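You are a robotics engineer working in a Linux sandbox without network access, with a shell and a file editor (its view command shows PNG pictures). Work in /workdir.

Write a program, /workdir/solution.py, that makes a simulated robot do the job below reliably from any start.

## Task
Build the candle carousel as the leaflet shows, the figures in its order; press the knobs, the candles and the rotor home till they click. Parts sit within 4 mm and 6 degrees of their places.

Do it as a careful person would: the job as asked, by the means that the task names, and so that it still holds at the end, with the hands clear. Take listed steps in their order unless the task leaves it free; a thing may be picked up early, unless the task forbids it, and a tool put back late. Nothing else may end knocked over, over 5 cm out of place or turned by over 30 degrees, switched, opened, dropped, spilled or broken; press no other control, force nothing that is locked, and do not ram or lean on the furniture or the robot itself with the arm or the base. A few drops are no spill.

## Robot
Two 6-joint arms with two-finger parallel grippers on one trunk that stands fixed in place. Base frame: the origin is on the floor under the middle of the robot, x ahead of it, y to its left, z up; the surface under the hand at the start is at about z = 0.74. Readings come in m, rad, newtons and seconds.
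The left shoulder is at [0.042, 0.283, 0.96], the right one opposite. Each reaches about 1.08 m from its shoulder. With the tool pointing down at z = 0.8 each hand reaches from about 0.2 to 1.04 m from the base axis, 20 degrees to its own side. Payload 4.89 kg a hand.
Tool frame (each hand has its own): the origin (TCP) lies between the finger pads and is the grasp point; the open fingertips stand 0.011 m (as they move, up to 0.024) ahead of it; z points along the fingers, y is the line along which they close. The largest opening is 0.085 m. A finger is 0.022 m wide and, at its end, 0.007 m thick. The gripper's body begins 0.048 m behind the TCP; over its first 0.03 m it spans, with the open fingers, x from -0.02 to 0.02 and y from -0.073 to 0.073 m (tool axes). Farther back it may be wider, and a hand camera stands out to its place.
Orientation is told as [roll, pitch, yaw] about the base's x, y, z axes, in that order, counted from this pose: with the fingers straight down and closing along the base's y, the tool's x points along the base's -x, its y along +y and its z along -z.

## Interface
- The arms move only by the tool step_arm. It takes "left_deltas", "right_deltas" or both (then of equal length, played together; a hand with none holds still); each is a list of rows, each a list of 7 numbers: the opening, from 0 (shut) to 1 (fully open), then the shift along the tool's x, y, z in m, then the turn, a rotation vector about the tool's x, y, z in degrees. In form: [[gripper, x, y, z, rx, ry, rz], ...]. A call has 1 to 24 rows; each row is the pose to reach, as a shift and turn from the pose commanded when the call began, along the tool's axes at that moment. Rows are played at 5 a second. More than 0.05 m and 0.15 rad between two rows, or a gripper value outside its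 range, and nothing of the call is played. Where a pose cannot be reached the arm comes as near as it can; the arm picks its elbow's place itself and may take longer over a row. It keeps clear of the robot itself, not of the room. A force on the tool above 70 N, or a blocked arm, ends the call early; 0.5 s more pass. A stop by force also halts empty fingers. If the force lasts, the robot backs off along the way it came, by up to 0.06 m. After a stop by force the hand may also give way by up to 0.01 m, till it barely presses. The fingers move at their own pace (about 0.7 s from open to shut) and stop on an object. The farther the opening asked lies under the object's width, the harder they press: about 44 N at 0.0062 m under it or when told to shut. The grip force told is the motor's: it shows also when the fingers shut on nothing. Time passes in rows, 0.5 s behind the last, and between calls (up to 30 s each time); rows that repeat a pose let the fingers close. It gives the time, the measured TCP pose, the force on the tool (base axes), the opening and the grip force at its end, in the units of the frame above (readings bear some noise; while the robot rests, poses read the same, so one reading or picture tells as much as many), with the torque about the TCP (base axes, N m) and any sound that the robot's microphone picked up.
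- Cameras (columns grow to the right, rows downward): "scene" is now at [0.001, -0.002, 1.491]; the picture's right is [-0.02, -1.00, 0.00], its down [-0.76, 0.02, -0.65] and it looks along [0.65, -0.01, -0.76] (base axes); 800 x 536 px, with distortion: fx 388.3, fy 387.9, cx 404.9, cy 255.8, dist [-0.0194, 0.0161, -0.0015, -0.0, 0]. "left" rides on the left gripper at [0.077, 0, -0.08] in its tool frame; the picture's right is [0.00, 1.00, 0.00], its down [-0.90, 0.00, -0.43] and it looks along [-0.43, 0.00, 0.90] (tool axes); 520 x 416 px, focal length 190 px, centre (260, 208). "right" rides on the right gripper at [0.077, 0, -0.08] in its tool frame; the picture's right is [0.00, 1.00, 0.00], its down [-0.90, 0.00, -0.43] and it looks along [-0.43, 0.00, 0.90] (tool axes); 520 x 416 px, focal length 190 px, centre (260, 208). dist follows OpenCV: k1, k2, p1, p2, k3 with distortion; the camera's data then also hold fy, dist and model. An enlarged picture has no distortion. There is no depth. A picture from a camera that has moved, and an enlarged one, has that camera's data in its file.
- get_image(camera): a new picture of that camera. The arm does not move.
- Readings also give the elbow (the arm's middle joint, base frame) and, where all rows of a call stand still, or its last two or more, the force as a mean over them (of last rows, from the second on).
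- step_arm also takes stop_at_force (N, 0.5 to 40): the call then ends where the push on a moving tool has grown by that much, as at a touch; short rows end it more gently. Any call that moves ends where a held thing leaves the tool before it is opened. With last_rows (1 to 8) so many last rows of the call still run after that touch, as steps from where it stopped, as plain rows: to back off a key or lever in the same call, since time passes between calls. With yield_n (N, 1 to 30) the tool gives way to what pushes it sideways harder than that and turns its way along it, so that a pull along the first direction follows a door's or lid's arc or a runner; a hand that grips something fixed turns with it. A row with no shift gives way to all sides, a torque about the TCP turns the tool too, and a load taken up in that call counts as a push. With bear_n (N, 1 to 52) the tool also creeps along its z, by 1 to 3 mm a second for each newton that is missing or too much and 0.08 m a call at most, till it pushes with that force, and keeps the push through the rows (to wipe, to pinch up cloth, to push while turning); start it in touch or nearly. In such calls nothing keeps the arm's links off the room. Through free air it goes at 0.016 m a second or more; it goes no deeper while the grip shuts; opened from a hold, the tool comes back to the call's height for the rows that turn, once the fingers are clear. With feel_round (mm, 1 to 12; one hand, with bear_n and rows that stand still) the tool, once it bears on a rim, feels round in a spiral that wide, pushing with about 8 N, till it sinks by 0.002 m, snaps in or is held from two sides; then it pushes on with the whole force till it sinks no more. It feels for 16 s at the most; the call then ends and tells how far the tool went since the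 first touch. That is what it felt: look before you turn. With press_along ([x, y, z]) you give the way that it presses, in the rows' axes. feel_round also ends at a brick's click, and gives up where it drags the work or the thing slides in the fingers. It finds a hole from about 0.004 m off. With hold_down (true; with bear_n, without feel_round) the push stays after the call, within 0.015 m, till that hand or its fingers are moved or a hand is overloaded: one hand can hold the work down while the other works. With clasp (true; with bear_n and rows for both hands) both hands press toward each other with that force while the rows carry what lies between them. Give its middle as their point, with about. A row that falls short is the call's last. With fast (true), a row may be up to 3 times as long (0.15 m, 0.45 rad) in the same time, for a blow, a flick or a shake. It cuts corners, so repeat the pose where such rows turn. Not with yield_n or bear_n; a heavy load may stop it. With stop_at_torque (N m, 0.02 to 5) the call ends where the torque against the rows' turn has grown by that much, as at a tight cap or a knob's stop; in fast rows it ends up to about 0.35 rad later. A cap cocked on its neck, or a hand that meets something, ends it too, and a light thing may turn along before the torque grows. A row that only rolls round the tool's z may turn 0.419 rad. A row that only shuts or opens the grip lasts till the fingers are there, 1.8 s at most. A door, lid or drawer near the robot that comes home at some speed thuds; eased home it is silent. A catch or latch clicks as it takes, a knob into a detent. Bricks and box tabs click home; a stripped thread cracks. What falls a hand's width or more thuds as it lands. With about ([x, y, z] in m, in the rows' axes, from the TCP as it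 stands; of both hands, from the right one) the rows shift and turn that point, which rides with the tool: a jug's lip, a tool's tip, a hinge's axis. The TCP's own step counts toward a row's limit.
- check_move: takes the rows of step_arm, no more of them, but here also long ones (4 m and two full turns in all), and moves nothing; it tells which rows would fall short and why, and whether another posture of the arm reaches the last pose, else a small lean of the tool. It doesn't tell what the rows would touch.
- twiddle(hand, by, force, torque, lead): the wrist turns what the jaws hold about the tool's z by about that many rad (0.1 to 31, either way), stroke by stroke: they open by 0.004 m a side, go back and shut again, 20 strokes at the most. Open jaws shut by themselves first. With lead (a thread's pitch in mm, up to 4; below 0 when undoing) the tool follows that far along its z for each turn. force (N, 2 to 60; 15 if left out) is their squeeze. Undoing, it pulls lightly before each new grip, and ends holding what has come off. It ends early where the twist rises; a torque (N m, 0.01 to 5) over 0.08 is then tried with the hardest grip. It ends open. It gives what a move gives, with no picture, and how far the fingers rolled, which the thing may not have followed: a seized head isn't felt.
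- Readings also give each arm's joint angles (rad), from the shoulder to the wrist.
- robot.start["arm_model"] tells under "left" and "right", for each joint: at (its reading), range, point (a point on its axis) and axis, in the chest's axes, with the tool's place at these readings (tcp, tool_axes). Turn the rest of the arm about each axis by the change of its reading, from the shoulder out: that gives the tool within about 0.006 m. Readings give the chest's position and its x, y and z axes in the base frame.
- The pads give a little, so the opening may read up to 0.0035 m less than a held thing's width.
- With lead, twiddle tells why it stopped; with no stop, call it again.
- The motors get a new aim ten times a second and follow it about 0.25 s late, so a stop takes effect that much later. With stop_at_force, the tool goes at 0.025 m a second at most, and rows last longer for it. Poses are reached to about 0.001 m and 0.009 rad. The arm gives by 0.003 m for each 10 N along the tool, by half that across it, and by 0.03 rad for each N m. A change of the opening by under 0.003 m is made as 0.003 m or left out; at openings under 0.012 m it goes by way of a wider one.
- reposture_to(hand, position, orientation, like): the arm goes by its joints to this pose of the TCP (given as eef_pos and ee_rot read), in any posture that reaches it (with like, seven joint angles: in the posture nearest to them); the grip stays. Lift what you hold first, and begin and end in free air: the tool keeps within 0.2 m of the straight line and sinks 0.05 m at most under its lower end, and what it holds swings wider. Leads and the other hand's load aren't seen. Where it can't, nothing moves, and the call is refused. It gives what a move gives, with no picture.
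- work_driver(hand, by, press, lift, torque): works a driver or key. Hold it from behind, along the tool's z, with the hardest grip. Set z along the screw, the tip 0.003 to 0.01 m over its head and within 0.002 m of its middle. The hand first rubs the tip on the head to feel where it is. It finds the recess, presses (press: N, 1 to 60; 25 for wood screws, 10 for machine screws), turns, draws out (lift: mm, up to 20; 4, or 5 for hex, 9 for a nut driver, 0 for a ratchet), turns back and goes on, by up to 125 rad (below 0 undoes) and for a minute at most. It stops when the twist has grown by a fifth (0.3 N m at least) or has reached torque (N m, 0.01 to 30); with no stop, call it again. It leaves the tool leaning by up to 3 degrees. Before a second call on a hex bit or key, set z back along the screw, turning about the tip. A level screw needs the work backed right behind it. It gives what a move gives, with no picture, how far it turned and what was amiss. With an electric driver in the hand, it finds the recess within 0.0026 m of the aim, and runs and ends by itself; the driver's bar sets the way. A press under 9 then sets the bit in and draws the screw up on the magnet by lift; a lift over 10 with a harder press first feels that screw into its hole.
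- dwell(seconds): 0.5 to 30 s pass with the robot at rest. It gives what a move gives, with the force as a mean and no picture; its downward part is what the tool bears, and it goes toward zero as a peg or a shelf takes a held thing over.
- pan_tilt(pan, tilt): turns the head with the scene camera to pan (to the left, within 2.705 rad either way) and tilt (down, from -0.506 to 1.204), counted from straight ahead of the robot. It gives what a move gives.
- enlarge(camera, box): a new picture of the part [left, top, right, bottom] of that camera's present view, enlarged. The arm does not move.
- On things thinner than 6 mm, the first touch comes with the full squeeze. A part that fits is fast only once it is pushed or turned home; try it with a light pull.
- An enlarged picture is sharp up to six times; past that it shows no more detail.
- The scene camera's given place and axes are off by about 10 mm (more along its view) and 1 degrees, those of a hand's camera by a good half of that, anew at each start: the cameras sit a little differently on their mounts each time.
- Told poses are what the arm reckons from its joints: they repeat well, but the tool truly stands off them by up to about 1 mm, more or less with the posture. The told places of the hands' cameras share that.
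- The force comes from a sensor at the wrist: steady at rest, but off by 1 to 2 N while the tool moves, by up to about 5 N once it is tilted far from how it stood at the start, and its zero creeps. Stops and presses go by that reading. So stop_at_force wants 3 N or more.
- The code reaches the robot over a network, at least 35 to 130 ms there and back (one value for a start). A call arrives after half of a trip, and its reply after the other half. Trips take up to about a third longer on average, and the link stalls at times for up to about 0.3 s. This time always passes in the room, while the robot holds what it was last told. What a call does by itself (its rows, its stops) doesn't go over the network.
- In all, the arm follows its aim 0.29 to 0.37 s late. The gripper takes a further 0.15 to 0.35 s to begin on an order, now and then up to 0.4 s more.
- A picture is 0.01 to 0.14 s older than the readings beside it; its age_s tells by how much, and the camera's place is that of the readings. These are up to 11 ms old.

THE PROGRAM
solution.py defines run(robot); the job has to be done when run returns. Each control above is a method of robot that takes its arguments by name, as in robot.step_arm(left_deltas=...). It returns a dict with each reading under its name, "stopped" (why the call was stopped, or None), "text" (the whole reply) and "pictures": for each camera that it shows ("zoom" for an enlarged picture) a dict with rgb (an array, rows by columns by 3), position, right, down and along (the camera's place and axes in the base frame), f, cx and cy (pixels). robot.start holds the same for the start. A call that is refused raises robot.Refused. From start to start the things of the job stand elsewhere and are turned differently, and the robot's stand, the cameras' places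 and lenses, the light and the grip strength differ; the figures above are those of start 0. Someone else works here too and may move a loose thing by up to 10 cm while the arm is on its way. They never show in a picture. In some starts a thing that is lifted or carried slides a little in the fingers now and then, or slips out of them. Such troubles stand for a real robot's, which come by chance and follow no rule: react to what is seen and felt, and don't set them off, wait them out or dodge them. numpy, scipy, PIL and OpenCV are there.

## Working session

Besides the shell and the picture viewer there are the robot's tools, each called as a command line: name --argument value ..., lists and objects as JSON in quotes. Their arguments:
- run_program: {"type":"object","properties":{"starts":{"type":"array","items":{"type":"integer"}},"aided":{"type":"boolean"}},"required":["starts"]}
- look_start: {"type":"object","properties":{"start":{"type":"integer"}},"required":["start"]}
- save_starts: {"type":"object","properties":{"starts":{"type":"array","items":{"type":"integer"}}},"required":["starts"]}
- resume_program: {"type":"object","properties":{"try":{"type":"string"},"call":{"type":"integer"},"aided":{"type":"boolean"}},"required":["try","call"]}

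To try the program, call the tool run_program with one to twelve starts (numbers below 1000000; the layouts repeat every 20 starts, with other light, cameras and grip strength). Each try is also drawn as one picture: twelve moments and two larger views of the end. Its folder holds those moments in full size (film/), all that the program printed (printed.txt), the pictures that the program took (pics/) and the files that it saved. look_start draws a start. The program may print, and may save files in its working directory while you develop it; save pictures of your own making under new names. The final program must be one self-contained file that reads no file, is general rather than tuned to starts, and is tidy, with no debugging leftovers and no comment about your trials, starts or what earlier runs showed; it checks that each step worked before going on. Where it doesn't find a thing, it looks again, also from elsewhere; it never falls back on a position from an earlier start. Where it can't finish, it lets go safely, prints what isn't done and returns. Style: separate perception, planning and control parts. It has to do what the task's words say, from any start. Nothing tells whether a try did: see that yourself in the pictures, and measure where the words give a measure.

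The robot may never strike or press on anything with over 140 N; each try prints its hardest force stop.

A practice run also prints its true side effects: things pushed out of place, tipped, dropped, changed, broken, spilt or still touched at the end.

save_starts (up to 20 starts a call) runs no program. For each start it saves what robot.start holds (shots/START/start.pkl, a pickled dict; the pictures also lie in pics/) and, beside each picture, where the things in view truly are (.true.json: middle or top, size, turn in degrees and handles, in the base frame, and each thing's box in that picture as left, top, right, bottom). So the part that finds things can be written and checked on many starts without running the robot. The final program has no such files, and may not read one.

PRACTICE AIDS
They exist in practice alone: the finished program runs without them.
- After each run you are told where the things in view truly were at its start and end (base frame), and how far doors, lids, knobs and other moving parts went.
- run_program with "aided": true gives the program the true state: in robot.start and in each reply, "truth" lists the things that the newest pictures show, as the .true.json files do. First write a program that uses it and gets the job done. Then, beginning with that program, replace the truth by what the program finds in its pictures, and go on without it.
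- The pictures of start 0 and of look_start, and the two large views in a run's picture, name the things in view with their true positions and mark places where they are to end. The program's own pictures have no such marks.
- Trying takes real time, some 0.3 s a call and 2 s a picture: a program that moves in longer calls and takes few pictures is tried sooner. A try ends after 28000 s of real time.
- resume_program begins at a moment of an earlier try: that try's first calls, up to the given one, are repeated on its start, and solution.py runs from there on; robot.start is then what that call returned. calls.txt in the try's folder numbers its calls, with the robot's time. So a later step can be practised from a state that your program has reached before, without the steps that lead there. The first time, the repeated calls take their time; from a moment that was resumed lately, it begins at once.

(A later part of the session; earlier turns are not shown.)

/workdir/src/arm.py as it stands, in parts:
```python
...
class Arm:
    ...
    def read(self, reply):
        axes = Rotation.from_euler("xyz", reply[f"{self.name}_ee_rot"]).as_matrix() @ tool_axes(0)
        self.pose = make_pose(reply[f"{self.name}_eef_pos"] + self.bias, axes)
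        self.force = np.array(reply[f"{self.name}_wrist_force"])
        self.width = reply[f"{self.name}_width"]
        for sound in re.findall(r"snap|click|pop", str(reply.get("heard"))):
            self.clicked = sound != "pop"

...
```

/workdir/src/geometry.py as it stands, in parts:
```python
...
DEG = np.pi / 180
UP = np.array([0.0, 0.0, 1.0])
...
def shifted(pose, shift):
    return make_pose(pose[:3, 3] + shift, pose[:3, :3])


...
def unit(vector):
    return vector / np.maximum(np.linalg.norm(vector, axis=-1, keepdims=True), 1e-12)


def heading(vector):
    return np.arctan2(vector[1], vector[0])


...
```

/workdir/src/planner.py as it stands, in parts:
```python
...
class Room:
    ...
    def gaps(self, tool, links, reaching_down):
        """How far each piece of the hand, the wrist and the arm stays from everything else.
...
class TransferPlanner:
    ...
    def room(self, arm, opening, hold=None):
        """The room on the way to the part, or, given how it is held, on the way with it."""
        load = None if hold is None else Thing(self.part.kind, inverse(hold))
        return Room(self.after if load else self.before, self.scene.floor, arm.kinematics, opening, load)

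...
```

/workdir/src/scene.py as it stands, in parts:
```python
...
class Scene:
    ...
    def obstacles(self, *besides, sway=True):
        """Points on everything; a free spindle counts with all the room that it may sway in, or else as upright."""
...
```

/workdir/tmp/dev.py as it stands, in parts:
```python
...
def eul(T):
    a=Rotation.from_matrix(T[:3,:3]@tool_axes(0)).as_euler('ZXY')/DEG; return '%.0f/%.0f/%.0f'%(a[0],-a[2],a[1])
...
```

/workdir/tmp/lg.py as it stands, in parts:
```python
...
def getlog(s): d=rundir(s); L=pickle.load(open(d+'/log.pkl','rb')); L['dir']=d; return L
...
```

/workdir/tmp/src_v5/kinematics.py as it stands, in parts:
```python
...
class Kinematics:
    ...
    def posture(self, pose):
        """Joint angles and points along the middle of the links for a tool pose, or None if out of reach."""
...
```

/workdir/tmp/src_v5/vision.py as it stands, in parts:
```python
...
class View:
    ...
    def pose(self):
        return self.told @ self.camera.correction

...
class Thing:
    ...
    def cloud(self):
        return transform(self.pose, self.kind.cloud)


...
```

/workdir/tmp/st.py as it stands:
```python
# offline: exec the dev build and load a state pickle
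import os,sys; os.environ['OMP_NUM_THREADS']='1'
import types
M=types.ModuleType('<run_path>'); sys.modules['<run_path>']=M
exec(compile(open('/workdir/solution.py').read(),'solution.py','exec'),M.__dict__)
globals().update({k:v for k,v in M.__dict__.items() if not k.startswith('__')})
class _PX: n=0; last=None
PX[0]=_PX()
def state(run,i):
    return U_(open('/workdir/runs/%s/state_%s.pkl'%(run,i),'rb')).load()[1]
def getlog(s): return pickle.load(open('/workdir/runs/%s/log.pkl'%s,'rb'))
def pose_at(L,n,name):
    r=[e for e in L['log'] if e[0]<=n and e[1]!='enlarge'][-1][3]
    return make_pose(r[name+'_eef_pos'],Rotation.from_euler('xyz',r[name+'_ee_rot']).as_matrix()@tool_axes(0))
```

run_program --starts '[28,25,27,29]'

```text
start 28: the program ran to its end; ended at 571 s after 336 calls; force stops 0; side effects: none; picture: runs/025_start28/film.png
truly, at the start (base frame, m): carousel base middle [0.585, -0.07, 0.756], turned 90.0 degrees; spindle bearing middle [0.683, 0.102, 0.749], turned 135.0 degrees; carousel spindle middle [0.465, 0.17, 0.832], turned -88.0 degrees; carousel turntable middle [0.848, -0.163, 0.752], turned -61.0 degrees; wooden fir middle [0.589, 0.249, 0.766], turned 102.0 degrees; wooden snowman middle [0.711, 0.178, 0.763], turned -55.0 degrees; wooden gnome middle [0.355, 0.226, 0.766], turned 54.0 degrees; carousel post middle [0.468, 0.101, 0.819], turned -88.0 degrees; carousel post middle [0.462, 0.239, 0.819], turned -88.0 degrees; carousel crossbar middle [0.436, -0.029, 0.745], turned 101.0 degrees; post knob middle [0.74, -0.14, 0.749], turned -142.0 degrees; post knob middle [0.796, -0.02, 0.749], turned -124.0 degrees; carousel rotor middle [0.601, -0.298, 0.761], turned 179.0 degrees; carousel candle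 middle [0.52, 0.103, 0.778], turned -88.0 degrees; carousel candle middle [0.518, 0.149, 0.778], turned -88.0 degrees; carousel candle middle [0.516, 0.195, 0.778], turned -88.0 degrees
truly, at the end (base frame, m): carousel base middle [0.585, -0.07, 0.756], turned 90.0 degrees; spindle bearing middle [0.585, -0.071, 0.767], turned 138.0 degrees; carousel spindle middle [0.585, -0.071, 0.85], turned -90.0 degrees; carousel turntable middle [0.756, -0.133, 0.764], turned -39.0 degrees; wooden fir middle [0.589, 0.249, 0.766], turned 102.0 degrees; wooden snowman middle [0.711, 0.178, 0.763], turned -55.0 degrees; wooden gnome middle [0.355, 0.226, 0.766], turned 54.0 degrees; carousel post middle [0.468, 0.101, 0.819], turned -88.0 degrees; carousel post middle [0.462, 0.239, 0.819], turned -88.0 degrees; carousel crossbar middle [0.436, -0.029, 0.745], turned 101.0 degrees; post knob middle [0.737, -0.153, 0.749], turned -129.0 degrees; post knob middle [0.796, -0.02, 0.749], turned -124.0 degrees; carousel rotor middle [0.601, -0.298, 0.761], turned 179.0 degrees; carousel candle middle [0.52, 0.103, 0.778], turned -88.0 degrees; carousel candle middle [0.518, 0.149, 0.778], turned -88.0 degrees; carousel candle middle [0.516, 0.195, 0.778], turned -88.0 degrees
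2.0], 0), ('snowman', [710.0, 179.0, 762.0], 0), ('knob', [794.0, -20.0, 749.0], 90)] WANTED ['knob']
Trouble: the arm did not arrive.
[288]   NOT HOME bearing [ -1.   -1.1  -2.9   0.   -0.  -89.7]
Trouble: the arm did not arrive.
Trouble: the base was not found.
Trouble: the base was not found.
Trouble: the base was not found.
Trouble: the base was not found.
Trouble: the base was not found.
Not done: bearing, spindle, turntable, gnome, snowman, fir, post, post, crossbar, knob, knob, candle, candle, candle, candle, rotor.
END t=571 open ['bearing', 'spindle', 'turntable', 'gnome', 'snowman', 'fir', 'post', 'post', 'crossbar', 'knob', 'knob', 'candle', 'candle', 'candle', 'candle', 'rotor']

real 610 s, cpu 86, calls 336, pics 142

start 25: the program ran to its end; ended at 856 s after 601 calls; force stops 0; side effects: none; picture: runs/025_start25/film.png
truly, at the start (base frame, m): carousel base middle [0.622, -0.033, 0.756], turned -90.0 degrees; spindle bearing middle [0.531, -0.299, 0.749], turned 68.0 degrees; carousel spindle middle [0.733, -0.282, 0.832], turned 101.0 degrees; carousel turntable middle [0.424, 0.143, 0.752], turned 1.0 degrees; wooden fir middle [0.421, -0.021, 0.766], turned -168.0 degrees; wooden snowman middle [0.545, -0.219, 0.763], turned 104.0 degrees; wooden gnome middle [0.498, -0.367, 0.766], turned -91.0 degrees; carousel post middle [0.72, -0.215, 0.819], turned 101.0 degrees; carousel post middle [0.747, -0.35, 0.819], turned 101.0 degrees; carousel crossbar middle [0.765, -0.03, 0.745], turned -90.0 degrees; post knob middle [0.81, -0.333, 0.749], turned 113.0 degrees; post knob middle [0.443, -0.139, 0.749], turned 138.0 degrees; carousel rotor middle [0.683, 0.225, 0.761], turned 171.0 degrees; carousel candle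 middle [0.669, -0.225, 0.778], turned 101.0 degrees; carousel candle middle [0.678, -0.27, 0.778], turned 101.0 degrees; carousel candle middle [0.687, -0.315, 0.778], turned 101.0 degrees
truly, at the end (base frame, m): carousel base middle [0.622, -0.033, 0.756], turned -90.0 degrees; spindle bearing middle [0.622, -0.033, 0.767], turned 68.0 degrees; carousel spindle middle [0.617, -0.03, 0.85], turned 105.0 degrees; carousel turntable middle [0.62, -0.031, 0.796], turned 28.0 degrees; wooden fir middle [0.635, -0.063, 0.819], turned -167.0 degrees; wooden snowman middle [0.638, 0.0, 0.814], turned 115.0 degrees; wooden gnome middle [0.582, -0.029, 0.814], turned -32.0 degrees; carousel post middle [0.719, -0.215, 0.819], turned 101.0 degrees; carousel post middle [0.622, 0.041, 0.832], turned 105.0 degrees; carousel crossbar middle [0.765, -0.03, 0.745], turned -90.0 degrees; post knob middle [0.81, -0.333, 0.749], turned 113.0 degrees; post knob middle [0.443, -0.139, 0.749], turned 138.0 degrees; carousel rotor middle [0.683, 0.225, 0.761], turned 171.0 degrees; carousel candle middle [0.669, -0.225, 0.778], turned 101.0 degrees; carousel candle middle [0.678, -0.27, 0.778], turned 101.0 degrees; carousel candle middle [0.687, -0.315, 0.778], turned 101.0 degrees
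Trouble: the snowman slipped out of the fingers.
Trouble: the fir slipped out of the fingers.
Trouble: the post slipped out of the fingers.
Trouble: the arm did not arrive.
Trouble: the base was not found.
Trouble: the base was not found.
Trouble: the base was not found.
Trouble: the base was not found.
Trouble: the base was not found.
Not done: post, crossbar, knob, knob, candle, candle, candle, candle, rotor.
END t=856 open ['post', 'crossbar', 'knob', 'knob', 'candle', 'candle', 'candle', 'candle', 'rotor']

real 970 s, cpu 100, calls 601, pics 263

start 27: the program ran to its end; ended at 276 s after 191 calls; force stops 0; side effects: none; picture: runs/025_start27/film.png
truly, at the start (base frame, m): carousel base middle [0.518, -0.02, 0.756], turned -1.0 degrees; spindle bearing middle [0.597, -0.309, 0.749], turned 121.0 degrees; carousel spindle middle [0.757, -0.238, 0.832], turned 94.0 degrees; carousel turntable middle [0.54, 0.168, 0.752], turned -73.0 degrees; wooden fir middle [0.866, -0.394, 0.766], turned 148.0 degrees; wooden snowman middle [0.634, -0.17, 0.763], turned 145.0 degrees; wooden gnome middle [0.62, -0.359, 0.766], turned -85.0 degrees; carousel post middle [0.752, -0.17, 0.819], turned 94.0 degrees; carousel post middle [0.762, -0.307, 0.819], turned 94.0 degrees; carousel crossbar middle [0.726, -0.062, 0.745], turned 18.0 degrees; post knob middle [0.66, 0.028, 0.749], turned 78.0 degrees; post knob middle [0.621, -0.255, 0.749], turned -63.0 degrees; carousel rotor middle [0.725, 0.227, 0.761], turned 108.0 degrees; carousel candle middle [0.701, -0.173, 0.778], turned 94.0 degrees; carousel candle middle [0.704, -0.219, 0.778], turned 94.0 degrees; carousel candle middle [0.707, -0.265, 0.778], turned 94.0 degrees
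truly, at the end (base frame, m): carousel base middle [0.518, -0.02, 0.756], turned -1.0 degrees; spindle bearing middle [0.518, -0.02, 0.767], turned 120.0 degrees; carousel spindle middle [0.517, -0.021, 0.85], turned 89.0 degrees; carousel turntable middle [0.517, -0.021, 0.796], turned -65.0 degrees; wooden fir middle [0.866, -0.394, 0.766], turned 148.0 degrees; wooden snowman middle [0.634, -0.17, 0.763], turned 145.0 degrees; wooden gnome middle [0.62, -0.359, 0.766], turned -85.0 degrees; carousel post middle [0.752, -0.17, 0.819], turned 94.0 degrees; carousel post middle [0.762, -0.307, 0.819], turned 94.0 degrees; carousel crossbar middle [0.726, -0.062, 0.745], turned 18.0 degrees; post knob middle [0.66, 0.028, 0.749], turned 78.0 degrees; post knob middle [0.621, -0.255, 0.749], turned -63.0 degrees; carousel rotor middle [0.725, 0.227, 0.761], turned 108.0 degrees; carousel candle middle [0.701, -0.173, 0.778], turned 94.0 degrees; carousel candle middle [0.704, -0.219, 0.778], turned 94.0 degrees; carousel candle middle [0.707, -0.265, 0.778], turned 94.0 degrees
Trouble: there is no room to look.
Trouble: the base was not found.
Trouble: the base was not found.
Trouble: the base was not found.
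Trouble: the base was not found.
Trouble: the base was not found.
Trouble: the base was not found.
Not done: gnome, snowman, fir, post, post, crossbar, knob, knob, candle, candle, candle, candle, rotor.
END t=276 open ['gnome', 'snowman', 'fir', 'post', 'post', 'crossbar', 'knob', 'knob', 'candle', 'candle', 'candle', 'candle', 'rotor']

real 330 s, cpu 43, calls 191, pics 65

start 29: the program ran to its end; ended at 872 s after 574 calls; force stops 0; side effects: none; picture: runs/025_start29/film.png
truly, at the start (base frame, m): carousel base middle [0.669, 0.036, 0.756], turned -94.0 degrees; spindle bearing middle [0.663, -0.143, 0.749], turned -178.0 degrees; carousel spindle middle [0.79, -0.235, 0.832], turned 89.0 degrees; carousel turntable middle [0.61, 0.234, 0.752], turned -113.0 degrees; wooden fir middle [0.861, -0.381, 0.766], turned 135.0 degrees; wooden snowman middle [0.614, -0.143, 0.763], turned -136.0 degrees; wooden gnome middle [0.604, -0.258, 0.766], turned -84.0 degrees; carousel post middle [0.791, -0.166, 0.819], turned 89.0 degrees; carousel post middle [0.788, -0.304, 0.819], turned 89.0 degrees; carousel crossbar middle [0.83, -0.036, 0.745], turned -85.0 degrees; post knob middle [0.582, -0.193, 0.749], turned -41.0 degrees; post knob middle [0.521, 0.034, 0.749], turned 154.0 degrees; carousel rotor middle [0.78, 0.235, 0.761], turned 90.0 degrees; carousel candle middle [0.739, -0.164, 0.778], turned 89.0 degrees; carousel candle middle [0.738, -0.21, 0.778], turned 89.0 degrees; carousel candle middle [0.737, -0.256, 0.778], turned 89.0 degrees
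truly, at the end (base frame, m): carousel base middle [0.669, 0.036, 0.756], turned -94.0 degrees; spindle bearing middle [0.669, 0.036, 0.767], turned 179.0 degrees; carousel spindle middle [0.665, 0.041, 0.85], turned 84.0 degrees; carousel turntable middle [0.667, 0.038, 0.796], turned -93.0 degrees; wooden fir middle [0.682, 0.007, 0.82], turned 146.0 degrees; wooden snowman middle [0.687, 0.069, 0.813], turned 175.0 degrees; wooden gnome middle [0.63, 0.041, 0.815], turned -88.0 degrees; carousel post middle [0.792, -0.166, 0.819], turned 89.0 degrees; carousel post middle [0.789, -0.299, 0.768], turned 78.0 degrees; carousel crossbar middle [0.83, -0.036, 0.745], turned -85.0 degrees; post knob middle [0.582, -0.193, 0.749], turned -41.0 degrees; post knob middle [0.521, 0.034, 0.749], turned 154.0 degrees; carousel rotor middle [0.78, 0.235, 0.761], turned 90.0 degrees; carousel candle middle [0.74, -0.164, 0.778], turned 89.0 degrees; carousel candle middle [0.739, -0.21, 0.778], turned 89.0 degrees; carousel candle middle [0.738, -0.256, 0.778], turned 89.0 degrees
Trouble: the spindle slipped out of the fingers.
Trouble: the post slipped out of the fingers.
Trouble: the post slipped out of the fingers.
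Trouble: the arm did not arrive.
Trouble: the base was not found.
Trouble: the base was not found.
Trouble: the base was not found.
Trouble: the base was not found.
Not done: post, post, crossbar, knob, knob, candle, candle, candle, candle, rotor.
END t=872 open ['post', 'post', 'crossbar', 'knob', 'knob', 'candle', 'candle', 'candle', 'candle', 'rotor']

real 974 s, cpu 98, calls 574, pics 248
```

```bash
cd /workdir; for r in 25 29; do echo == $r; grep -n -B8 -A12 "did not arrive" runs/025_start$r/full.txt | cut -c1-330 | head -40; done; echo == 27; grep -B14 -A4 "no room" runs/025_start27/full.txt | cut -c1-250
```

```text
== 25
385-[553]   home gnome [-0.4 -0.2  0.5 -0.2  0.8  0. ]
386-[553]   fit#243 measure_seated snowman q0.86 [-0.2  0.4  0.  -0.3 -0.2 -0. ]
387-[553]   home snowman [0.9 1.  0.1 0.  0.2 0. ]
388-[553]   fit#244 measure_seated fir q0.86 [ 0.7 -0.1 -0.8  0.2  0.8 -0. ]
389-[553]   home fir [ 0.9 -0.6 -0.9 -0.   0.5 -0. ]
390-[553]   fit#245 measure_seated post q0.85 [ 0.1  0.2 -0.1  0.1 -0.  -0. ]
391-[553]   home post [-0.1  0.1 -0.1  0.4 -0.  14.8]
392-[580]   ! right hand out of reach, approached as far as the arm can: row 8 (row 8: joint 3 at its end (1 is at the shoulder); short by 0.01 m and 0.017 rad)
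393:Trouble: the arm did not arrive.
394-Trouble: the base was not found.
395-Trouble: the base was not found.
396-Trouble: the base was not found.
397-Trouble: the base was not found.
398-Trouble: the base was not found.
399-Not done: post, crossbar, knob, knob, candle, candle, candle, candle, rotor.
400-END t=856 open ['post', 'crossbar', 'knob', 'knob', 'candle', 'candle', 'candle', 'candle', 'rotor']
== 29
359-[530]   home turntable [ -0.   -0.2   0.1   1.   -0.5 151.1]
360-[530]   fit#224 measure_seated gnome q0.94 [ 0.  -0.   0.2  0.   0.  -0. ]
361-[530]   home gnome [0.  0.3 0.2 0.  0.7 0. ]
362-[530]   fit#225 measure_seated snowman q0.88 [-0.1 -0.   0.1 -0.1  0.1 -0. ]
363-[530]   home snowman [ 0.4 -0.2  0.1  0.3  0.4  0. ]
364-[530]   fit#226 measure_seated fir q0.87 [-0.1  0.  -1.2  0.1  0.1 -0. ]
365-[530]   home fir [-0.6  0.1 -1.2 -0.2  0.7 -0. ]
366-[557]   ! right hand out of reach, approached as far as the arm can: row 8 (row 8: joint 3 at its end (1 is at the shoulder); short by 0.01 m and 0.017 rad)
367:Trouble: the arm did not arrive.
368-Trouble: the base was not found.
369-Trouble: the base was not found.
370-Trouble: the base was not found.
371-Trouble: the base was not found.
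372-Not done: post, post, crossbar, knob, knob, candle, candle, candle, candle, rotor.
373-END t=872 open ['post', 'post', 'crossbar', 'knob', 'knob', 'candle', 'candle', 'candle', 'candle', 'rotor']
== 27
[128]  plan turntable left pick 33/42/0 place 44/42/0 cost 0.9 
[133]   fit#23 sharpen turntable q0.79 [-0.5  0.2  0.4  0.   0.  -0.1]
[133]   fit#24 measure_resting turntable q0.80 [ 0.   0.   0.1 -0.   0.   0. ]
[136]   fit#25 take turntable q0.92 [ 0.2 -0.1 -0.2  0.  -0.   0. ]
[136]   fit#26 take turntable q0.83 [ 0.1  0.  -0.1  0.  -0.   0. ]
[138]   fit#27 measure_gripped turntable q0.90 [ 0.   0.2  0.1  0.1  0.1 -0.3]
[145]   fit#28 sharpen base q0.95 [-0.3 -0.1 -0.1 -0.   0.   0. ]
[145]   fit#29 measure_seated spindle q0.95 [-0.3  0.2  0.  -0.1  0.1 -0. ]
[147]   fit#30 refined turntable q0.66 [-0.   0.1  0.1  0.1  0.1  0. ]
[147]   fit#31 refined turntable q0.66 [-0.   0.1  0.1  0.1  0.   0. ]
[152]   sink True F [ 1.  -2.2 -2.6] part [  0.8   0.3 194.5]
[159]   sink True F [ 0.5 -2.4 -2.6] part [  0.8  -0.1 174.6]
[161]   play 43 6 True F [ 0.5 -2.8 -2.5] w16.8 err [ 0.2 -0.3  0.3] part [ 0.7 -0.6 48.2]
[162]   play 7 6 False F [ 0.7 -2.6 -1. ] w16.8 err [-0.5 -0.5  0. ] part [ 0.  -0.8 45.3]
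Trouble: there is no room to look.
Trouble: the base was not found.
Trouble: the base was not found.
Trouble: the base was not found.
Trouble: the base was not found.
```

```bash
cd /workdir; grep -v "fit#\|  home\|play" runs/025_start28/full.txt | cut -c1-420 | head -50
```

```text
[45]   cal 5 q0.95 [ 0.5  0.1 -0.4  0.   0.   0.2] [ 2.2  1.  -6.  -0.6 -0.2  0.4]
[59]   cal 5 q0.94 [ 1.6 -0.9 -0.4 -0.   0.  -0.3] [ 1.8  1.3 -1.2 -0.2  0.   0.5]
[59] STEP 0 bearing 
[59]  plan bearing left pick 90/15/0 place 90/15/0 cost 0.3 
[71]   FORCED SLIP bearing [672.  73. 780.]
Trouble: the bearing slipped out of the fingers.
[134]   CONFIRM bearing 3 [681. 101. 749.] lean 0 q0.77 -> [([681.0, 101.0, 749.0], 0, 0.96)]
[134]  recovered; loose: [('bearing', [681.0, 101.0, 749.0], 0), ('crossbar', [435.0, -29.0, 745.0], 0), ('rotor', [599.0, -297.0, 762.0], 0), ('turntable', [845.0, -163.0, 754.0], 0), ('gnome', [353.0, 227.0, 764.0], 0), ('fir', [588.0, 249.0, 762.0], 0), ('snowman', [710.0, 179.0, 762.0], 0), ('knob', [794.0, -20.0, 749.0], 90), ('knob', [738.0, -140.0, 749.0], 90)]  []
[134] STEP 0 bearing 
[134]  plan bearing left pick 88/15/0 place 90/15/0 cost 0.3 
[158]   sink True F [-0.8  0.8  1.1] part [-0.2 -0.1 20.9]
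[169]  built bearing [-1.  0.  0.] lean 0.0
[169] STEP 1 spindle 
[169]  plan spindle left pick -88/-0/0 place -90/0/-0 cost 0.2 
[195]   sink True F [0.1 0.3 0.4] part [-0.6 -0.5 33.1]
[206]  built spindle [-0.7  0.5  0. ] lean 0.3
[206] STEP 2 turntable 
[206]  plan turntable left pick -46/42/0 place 45/42/0 cost 1.1 
[217]   ! heard: thud
[217]   FORCED SLIP turntable [ 722. -127.  941.]
Trouble: the turntable slipped out of the fingers.
[275]   CONFIRM turntable 3 [ 754. -134.  765.] lean 14 q0.82 -> [([754.0, -132.0, 765.0], 14, 0.77)]
[275]  recovered; loose: [('turntable', [754.0, -132.0, 765.0], 14), ('crossbar', [435.0, -29.0, 745.0], 0), ('rotor', [599.0, -297.0, 762.0], 0), ('gnome', [353.0, 227.0, 764.0], 0), ('fir', [588.0, 249.0, 762.0], 0), ('snowman', [710.0, 179.0, 762.0], 0), ('knob', [794.0, -20.0, 749.0], 90)] WANTED ['knob']
[275] STEP 2 turntable 
[275]  plan turntable right pick 126/38/14 place 135/42/0 cost 0.9 
[276]   ! the right upper arm leant on something, up to 73 N | hardest press of base, trunk or arm so far: 73 N | stops so far: 1 | stopped in row 11 (right hand): the arm was blocked (upper arm on something outside); the commanded pose is now the measured one
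Trouble: the arm did not arrive.
[277]   ! the right upper arm leant on something, up to 45 N | hardest press of base, trunk or arm so far: 73 N | stops so far: 1
[278]   ! the right upper arm leant on something, up to 45 N | hardest press of base, trunk or arm so far: 73 N | stops so far: 1
[279]   ! hardest press of base, trunk or arm so far: 73 N | stops so far: 1
[281]   ! hardest press of base, trunk or arm so far: 73 N | stops so far: 1
[283]   ! hardest press of base, trunk or arm so far: 73 N | stops so far: 1
[285]   ! hardest press of base, trunk or arm so far: 73 N | stops so far: 1
[287]   ! hardest press of base, trunk or arm so far: 73 N | stops so far: 1
[288]   NOT HOME bearing [ -1.   -1.1  -2.9   0.   -0.  -89.7]
[288]   UNDO bearing
[288]   UNDO spindle
[289]   ! hardest press of base, trunk or arm so far: 73 N | stops so far: 1
[290]   ! hardest press of base, trunk or arm so far: 73 N | stops so far: 1
[291]   ! hardest press of base, trunk or arm so far: 73 N | stops so far: 1
[292]   ! hardest press of base, trunk or arm so far: 73 N | stops so far: 1
[295]   ! hardest press of base, trunk or arm so far: 73 N | stops so far: 1
[298]   ! hardest press of base, trunk or arm so far: 73 N | stops so far: 1
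[301]   ! hardest press of base, trunk or arm so far: 73 N | stops so far: 1
[304]   ! hardest press of base, trunk or arm so far: 73 N | stops so far: 1
[307]   ! hardest press of base, trunk or arm so far: 73 N | stops so far: 1
[308]   ! hardest press of base, trunk or arm so far: 73 N | stops so far: 1
[309]   ! hardest press of base, trunk or arm so far: 73 N | stops so far: 1
[312]   ! hardest press of base, trunk or arm so far: 73 N | stops so far: 1
[315]   ! right hand out of reach, approached as far as the arm can: row 8 (row 8: joint 3 at its end (1 is at the shoulder); short by 0.01 m and 0.017 rad) | hardest press of base, trunk or arm so far: 73 N | stops so far: 1
```

View /workdir/runs/025_start28/film.png

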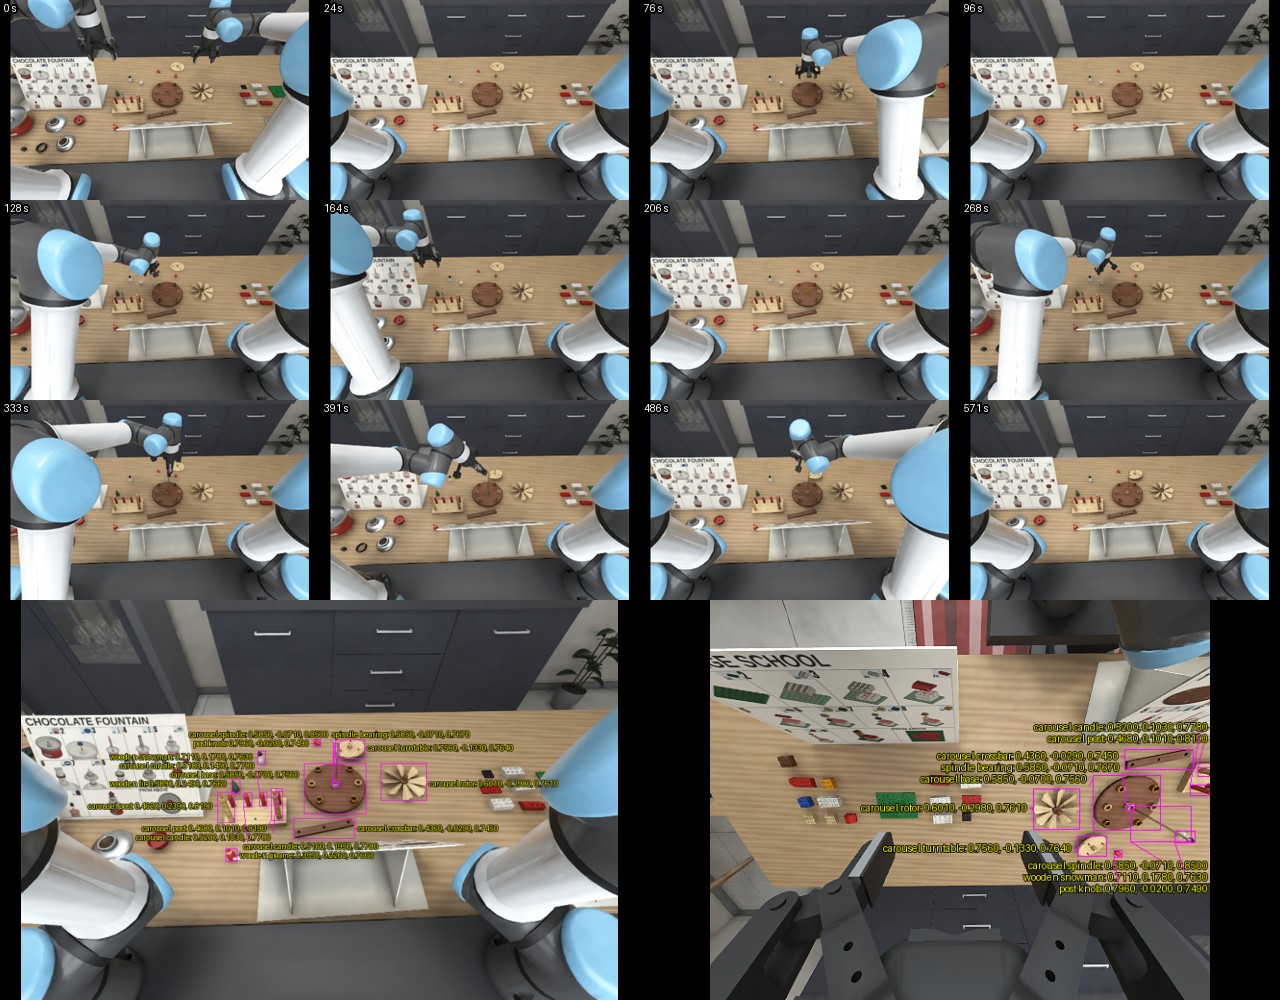

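```bash
cd /workdir; python tmp/calls.py 025_start28 272 280 | cut -c1-400; cat tmp/calls.py; ls runs/025_start28 runs/025_start28/film
```

```text
272 right 20 t469.5 [ 0.755 -0.136  0.866] [ -0.1 -20.    0. ] F [ 0.1 -0.3  1.2] w85.1 last [  1.      0.      0.001  -0.    -30.749   0.02  -84.546] 
274 right 20 t474.4 [ 0.754 -0.135  0.866] [ -0.2 -19.9  89.8] F [-0.4 -0.4  1.2] w85.1 last [  1.      0.001   0.001  -0.    -30.804  -0.022 -84.575] 
276 right 13 t478.9 [ 0.794 -0.119  0.844] [ 15.6 -36.2 115.3] F [-0.6  0.3 -0.7] w28.1 last [  0.324  -0.006  -0.039   0.033 -28.997 -13.502 -24.887] stopped in row 11 (right hand): the arm was blocked (upper a
277 right 1 t480.5 [ 0.794 -0.119  0.845] [ 15.7 -36.2 115.2] F [-0.2  1.1 -0.6] w85.1 last [1. 0. 0. 0. 0. 0. 0.] 
278 right 24 t486.1 [ 0.627 -0.053  0.973] [  3.8 -28.1 -23.2] F [ 0.3 -0.7  1.2] w85.1 last [  1.     -0.183   0.126   0.007  80.775 -16.188 119.324] 
279 right 11 t489.0 [ 0.572 -0.031  1.016] [ -0.1 -25.1 -70. ] F [ 0.9 -0.1  0.4] w85.1 last [ 1.     0.033  0.003 -0.066 24.365  1.544 42.224] 
import pickle,numpy as np,sys
np.set_printoptions(precision=3,suppress=True,linewidth=200)
L=pickle.load(open('/workdir/runs/%s/log.pkl'%sys.argv[1],'rb')); lo,hi=int(sys.argv[2]),int(sys.argv[3])
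for n,name,kw,r in L['log']:
    if lo<=n<=hi and name=='step_arm':
        h=[k for k in kw if k.endswith('deltas')][0].split('_')[0]
        print(n,h,len(kw[h+'_deltas']),'t%.1f'%r['t'],np.round(r[h+'_eef_pos'],4),np.round(np.degrees(r[h+'_ee_rot']),1),'F',np.round(r[h+'_wrist_force'],1),'w%.1f'%(r[h+'_width']*1e3),'last',np.round(kw[h+'_deltas'][-1],3),(r['stopped'] or '')[:60])
    elif lo<=n<=hi and name!='enlarge': print(n,name,kw,r['stopped'])
runs/025_start28:
calls.txt
confirm_134.pkl
confirm_275.pkl
film
film.png
full.txt
log.pkl
pics
printed.txt
solution.py
state_0.pkl
state_1.pkl
state_2.pkl
state_r1.pkl
state_r2.pkl
state_r3.pkl
state_r4.pkl
state_r5.pkl
state_r6.pkl
state_r7.pkl
state_r8.pkl
stock_1.pkl
stock_2.pkl
stock_3.pkl

runs/025_start28/film:
00_0s.png
01_24s.png
02_76s.png
03_96s.png
04_128s.png
05_164s.png
06_206s.png
07_268s.png
08_333s.png
09_391s.png
10_486s.png
11_571s.png
```

```bash
cd /workdir; cat > tmp/a9.py <<'EOF'
exec(open('tmp/dr.py').read())
np.set_printoptions(precision=3)
L=getlog('025_start28'); job=state('025_start28','r3'); s=job.scene
m=L['start']['arm_model']['right']; ch=np.array(L['start']['chest position'])
for k in m: print(k,np.array(m[k]))
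r=[e for e in L['log'] if e[0]==276][0][3]; print(r['right_elbow'],r['right_joint angles'])
a=job.arms[0]; T=pose_at(L,276,'right'); j,links=a.kinematics.posture(T); print(j,links[0],a.kinematics.root,a.kinematics.offset)
for st in s.stands: 
    print('stand',st.pose[:3,3],heading(st.pose[:3,0])/DEG, st.cloud.min(0),st.cloud.max(0))
tree=s.obstacles(); root=a.kinematics.root; e=links[0]
across=unit(np.cross(UP,e-root))
for off in (-.14,-.1,-.05,0,.05,.1,.138,.18):
    P=np.linspace(root,e,30)+off*across; d,i=tree.query(P); print(off,d.min().round(3),P[d.argmin()],tree.data[i[d.argmin()]])
EOF
python tmp/a9.py
```

```text
at [0.053 0.246 0.    1.717 1.961 1.57  0.052]
range [[-2.967  2.967]
 [-1.658  1.955]
 [ 0.     0.   ]
 [ 0.035  2.862]
 [-1.152  4.765]
 [-2.967  2.967]
 [-3.054  3.054]]
point [[ 0.06  -0.42   0.   ]
 [ 0.053 -0.282  0.   ]
 [ 0.053 -0.282  0.   ]
 [ 0.163 -0.407  0.412]
 [ 0.525 -0.388  0.263]
 [ 0.518 -0.262  0.263]
 [ 0.618 -0.256  0.162]]
axis [[ 0.     0.     1.   ]
 [-0.053  0.999  0.   ]
 [ 0.     0.     0.   ]
 [-0.053  0.999  0.   ]
 [ 0.053 -0.999  0.   ]
 [-0.999 -0.053  0.001]
 [-0.002  0.    -1.   ]]
slides [False False False False False False False]
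tcp [ 0.617 -0.256  0.02 ]
tool_axes [[-1.    -0.001  0.002]
 [-0.001  1.     0.   ]
 [-0.002  0.    -1.   ]]
[0.4479, -0.3809, 1.129] [0.082, 1.162, 0.0, 0.529, 1.164, 1.117, -2.143]
[ 0.082  1.16   0.533  1.166  1.118 -2.144] [ 0.448 -0.388  1.13 ] [ 0.06 -0.42  0.96] 0.13401788
stand [0.585 0.539 0.741] -0.16852667529941967 [0.488 0.328 0.741] [0.681 0.749 1.005]
stand [ 0.284 -0.066  0.741] -178.58541243451606 [ 0.184 -0.278  0.741] [0.386 0.146 1.005]
-0.14 0.111 [ 0.339 -0.537  1.077] [ 0.37 -0.62  1.01]
-0.1 0.144 [ 0.336 -0.498  1.077] [ 0.37 -0.62  1.01]
-0.05 0.181 [ 0.238 -0.455  1.036] [ 0.236 -0.277  1.005]
0 0.132 [ 0.234 -0.406  1.036] [ 0.236 -0.277  1.005]
0.05 0.085 [ 0.23  -0.356  1.036] [ 0.236 -0.277  1.005]
0.1 0.043 [ 0.226 -0.306  1.036] [ 0.236 -0.277  1.005]
0.138 0.034 [ 0.223 -0.268  1.036] [ 0.236 -0.267  1.005]
0.18 0.035 [ 0.219 -0.226  1.036] [ 0.235 -0.226  1.005]
```

View /workdir/runs/025_start28/film/10_486s.png

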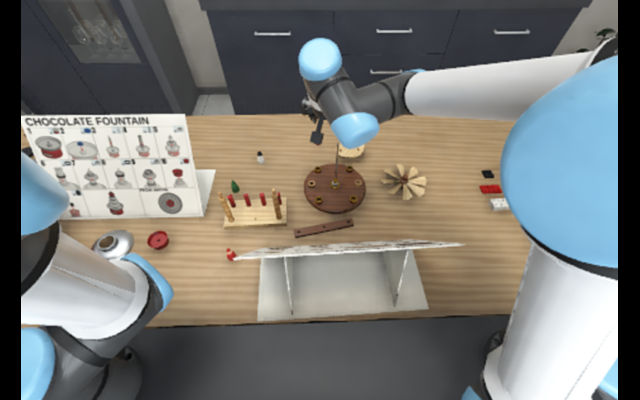

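```bash
cd /workdir; cat > tmp/a9.py <<'EOF'
exec(open('tmp/dr.py').read())
np.set_printoptions(precision=3)
job=state('025_start27','r1'); s=job.scene; a=job.arms[1]; print(a.aim[:3,3],eul(a.aim),a.kinematics.limits.T)
K=a.kinematics; lim=K.limits.copy(); K.limits=lim+(-1,1); room=job.room(a)
for up in np.arange(0,.3,.03):
    T=shifted(a.aim,UP*up); p=K.posture(T); print(round(up,2),p and p[0], p and (room.gaps(T,p[1],False)-room.extras).min(), np.hypot(*(T[:3,3]-K.tool*T[:3,2])[:2]))
EOF
python tmp/a9.py
```

```text
[ 0.481 -0.056  0.863] 44/42/-0 [[-2.847 -1.538  0.155 -1.032 -2.847 -2.934]
 [ 0.87   1.835  2.65   4.1    2.847  2.934]]
0.0 [0.89  0.628 1.644 2.193 2.3   1.698] 0.020079900033204826 0.40141437912408306
0.03 [0.89  0.584 1.625 2.13  2.3   1.698] 0.01716735779315662 0.40141437912408306
0.06 [0.89  0.544 1.601 2.065 2.3   1.698] 0.014197515963983508 0.40141437912408306
0.09 [0.89  0.508 1.571 1.999 2.3   1.698] 0.012721200167985183 0.40141437912408306
0.12 [0.89  0.476 1.536 1.932 2.3   1.698] 0.03320013528386098 0.40141437912408306
0.15 [0.89  0.448 1.495 1.863 2.3   1.698] 0.24758364940406796 0.40141437912408306
0.18 [0.89  0.424 1.449 1.793 2.3   1.698] 0.2775836494040681 0.40141437912408306
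0.21 [0.89  0.405 1.396 1.722 2.3   1.698] 0.3075836494040681 0.40141437912408306
0.24 [0.89  0.391 1.338 1.65  2.3   1.698] 0.33758364940406815 0.40141437912408306
0.27 [0.89  0.383 1.274 1.577 2.3   1.698] 0.3675836494040682 0.40141437912408306
```

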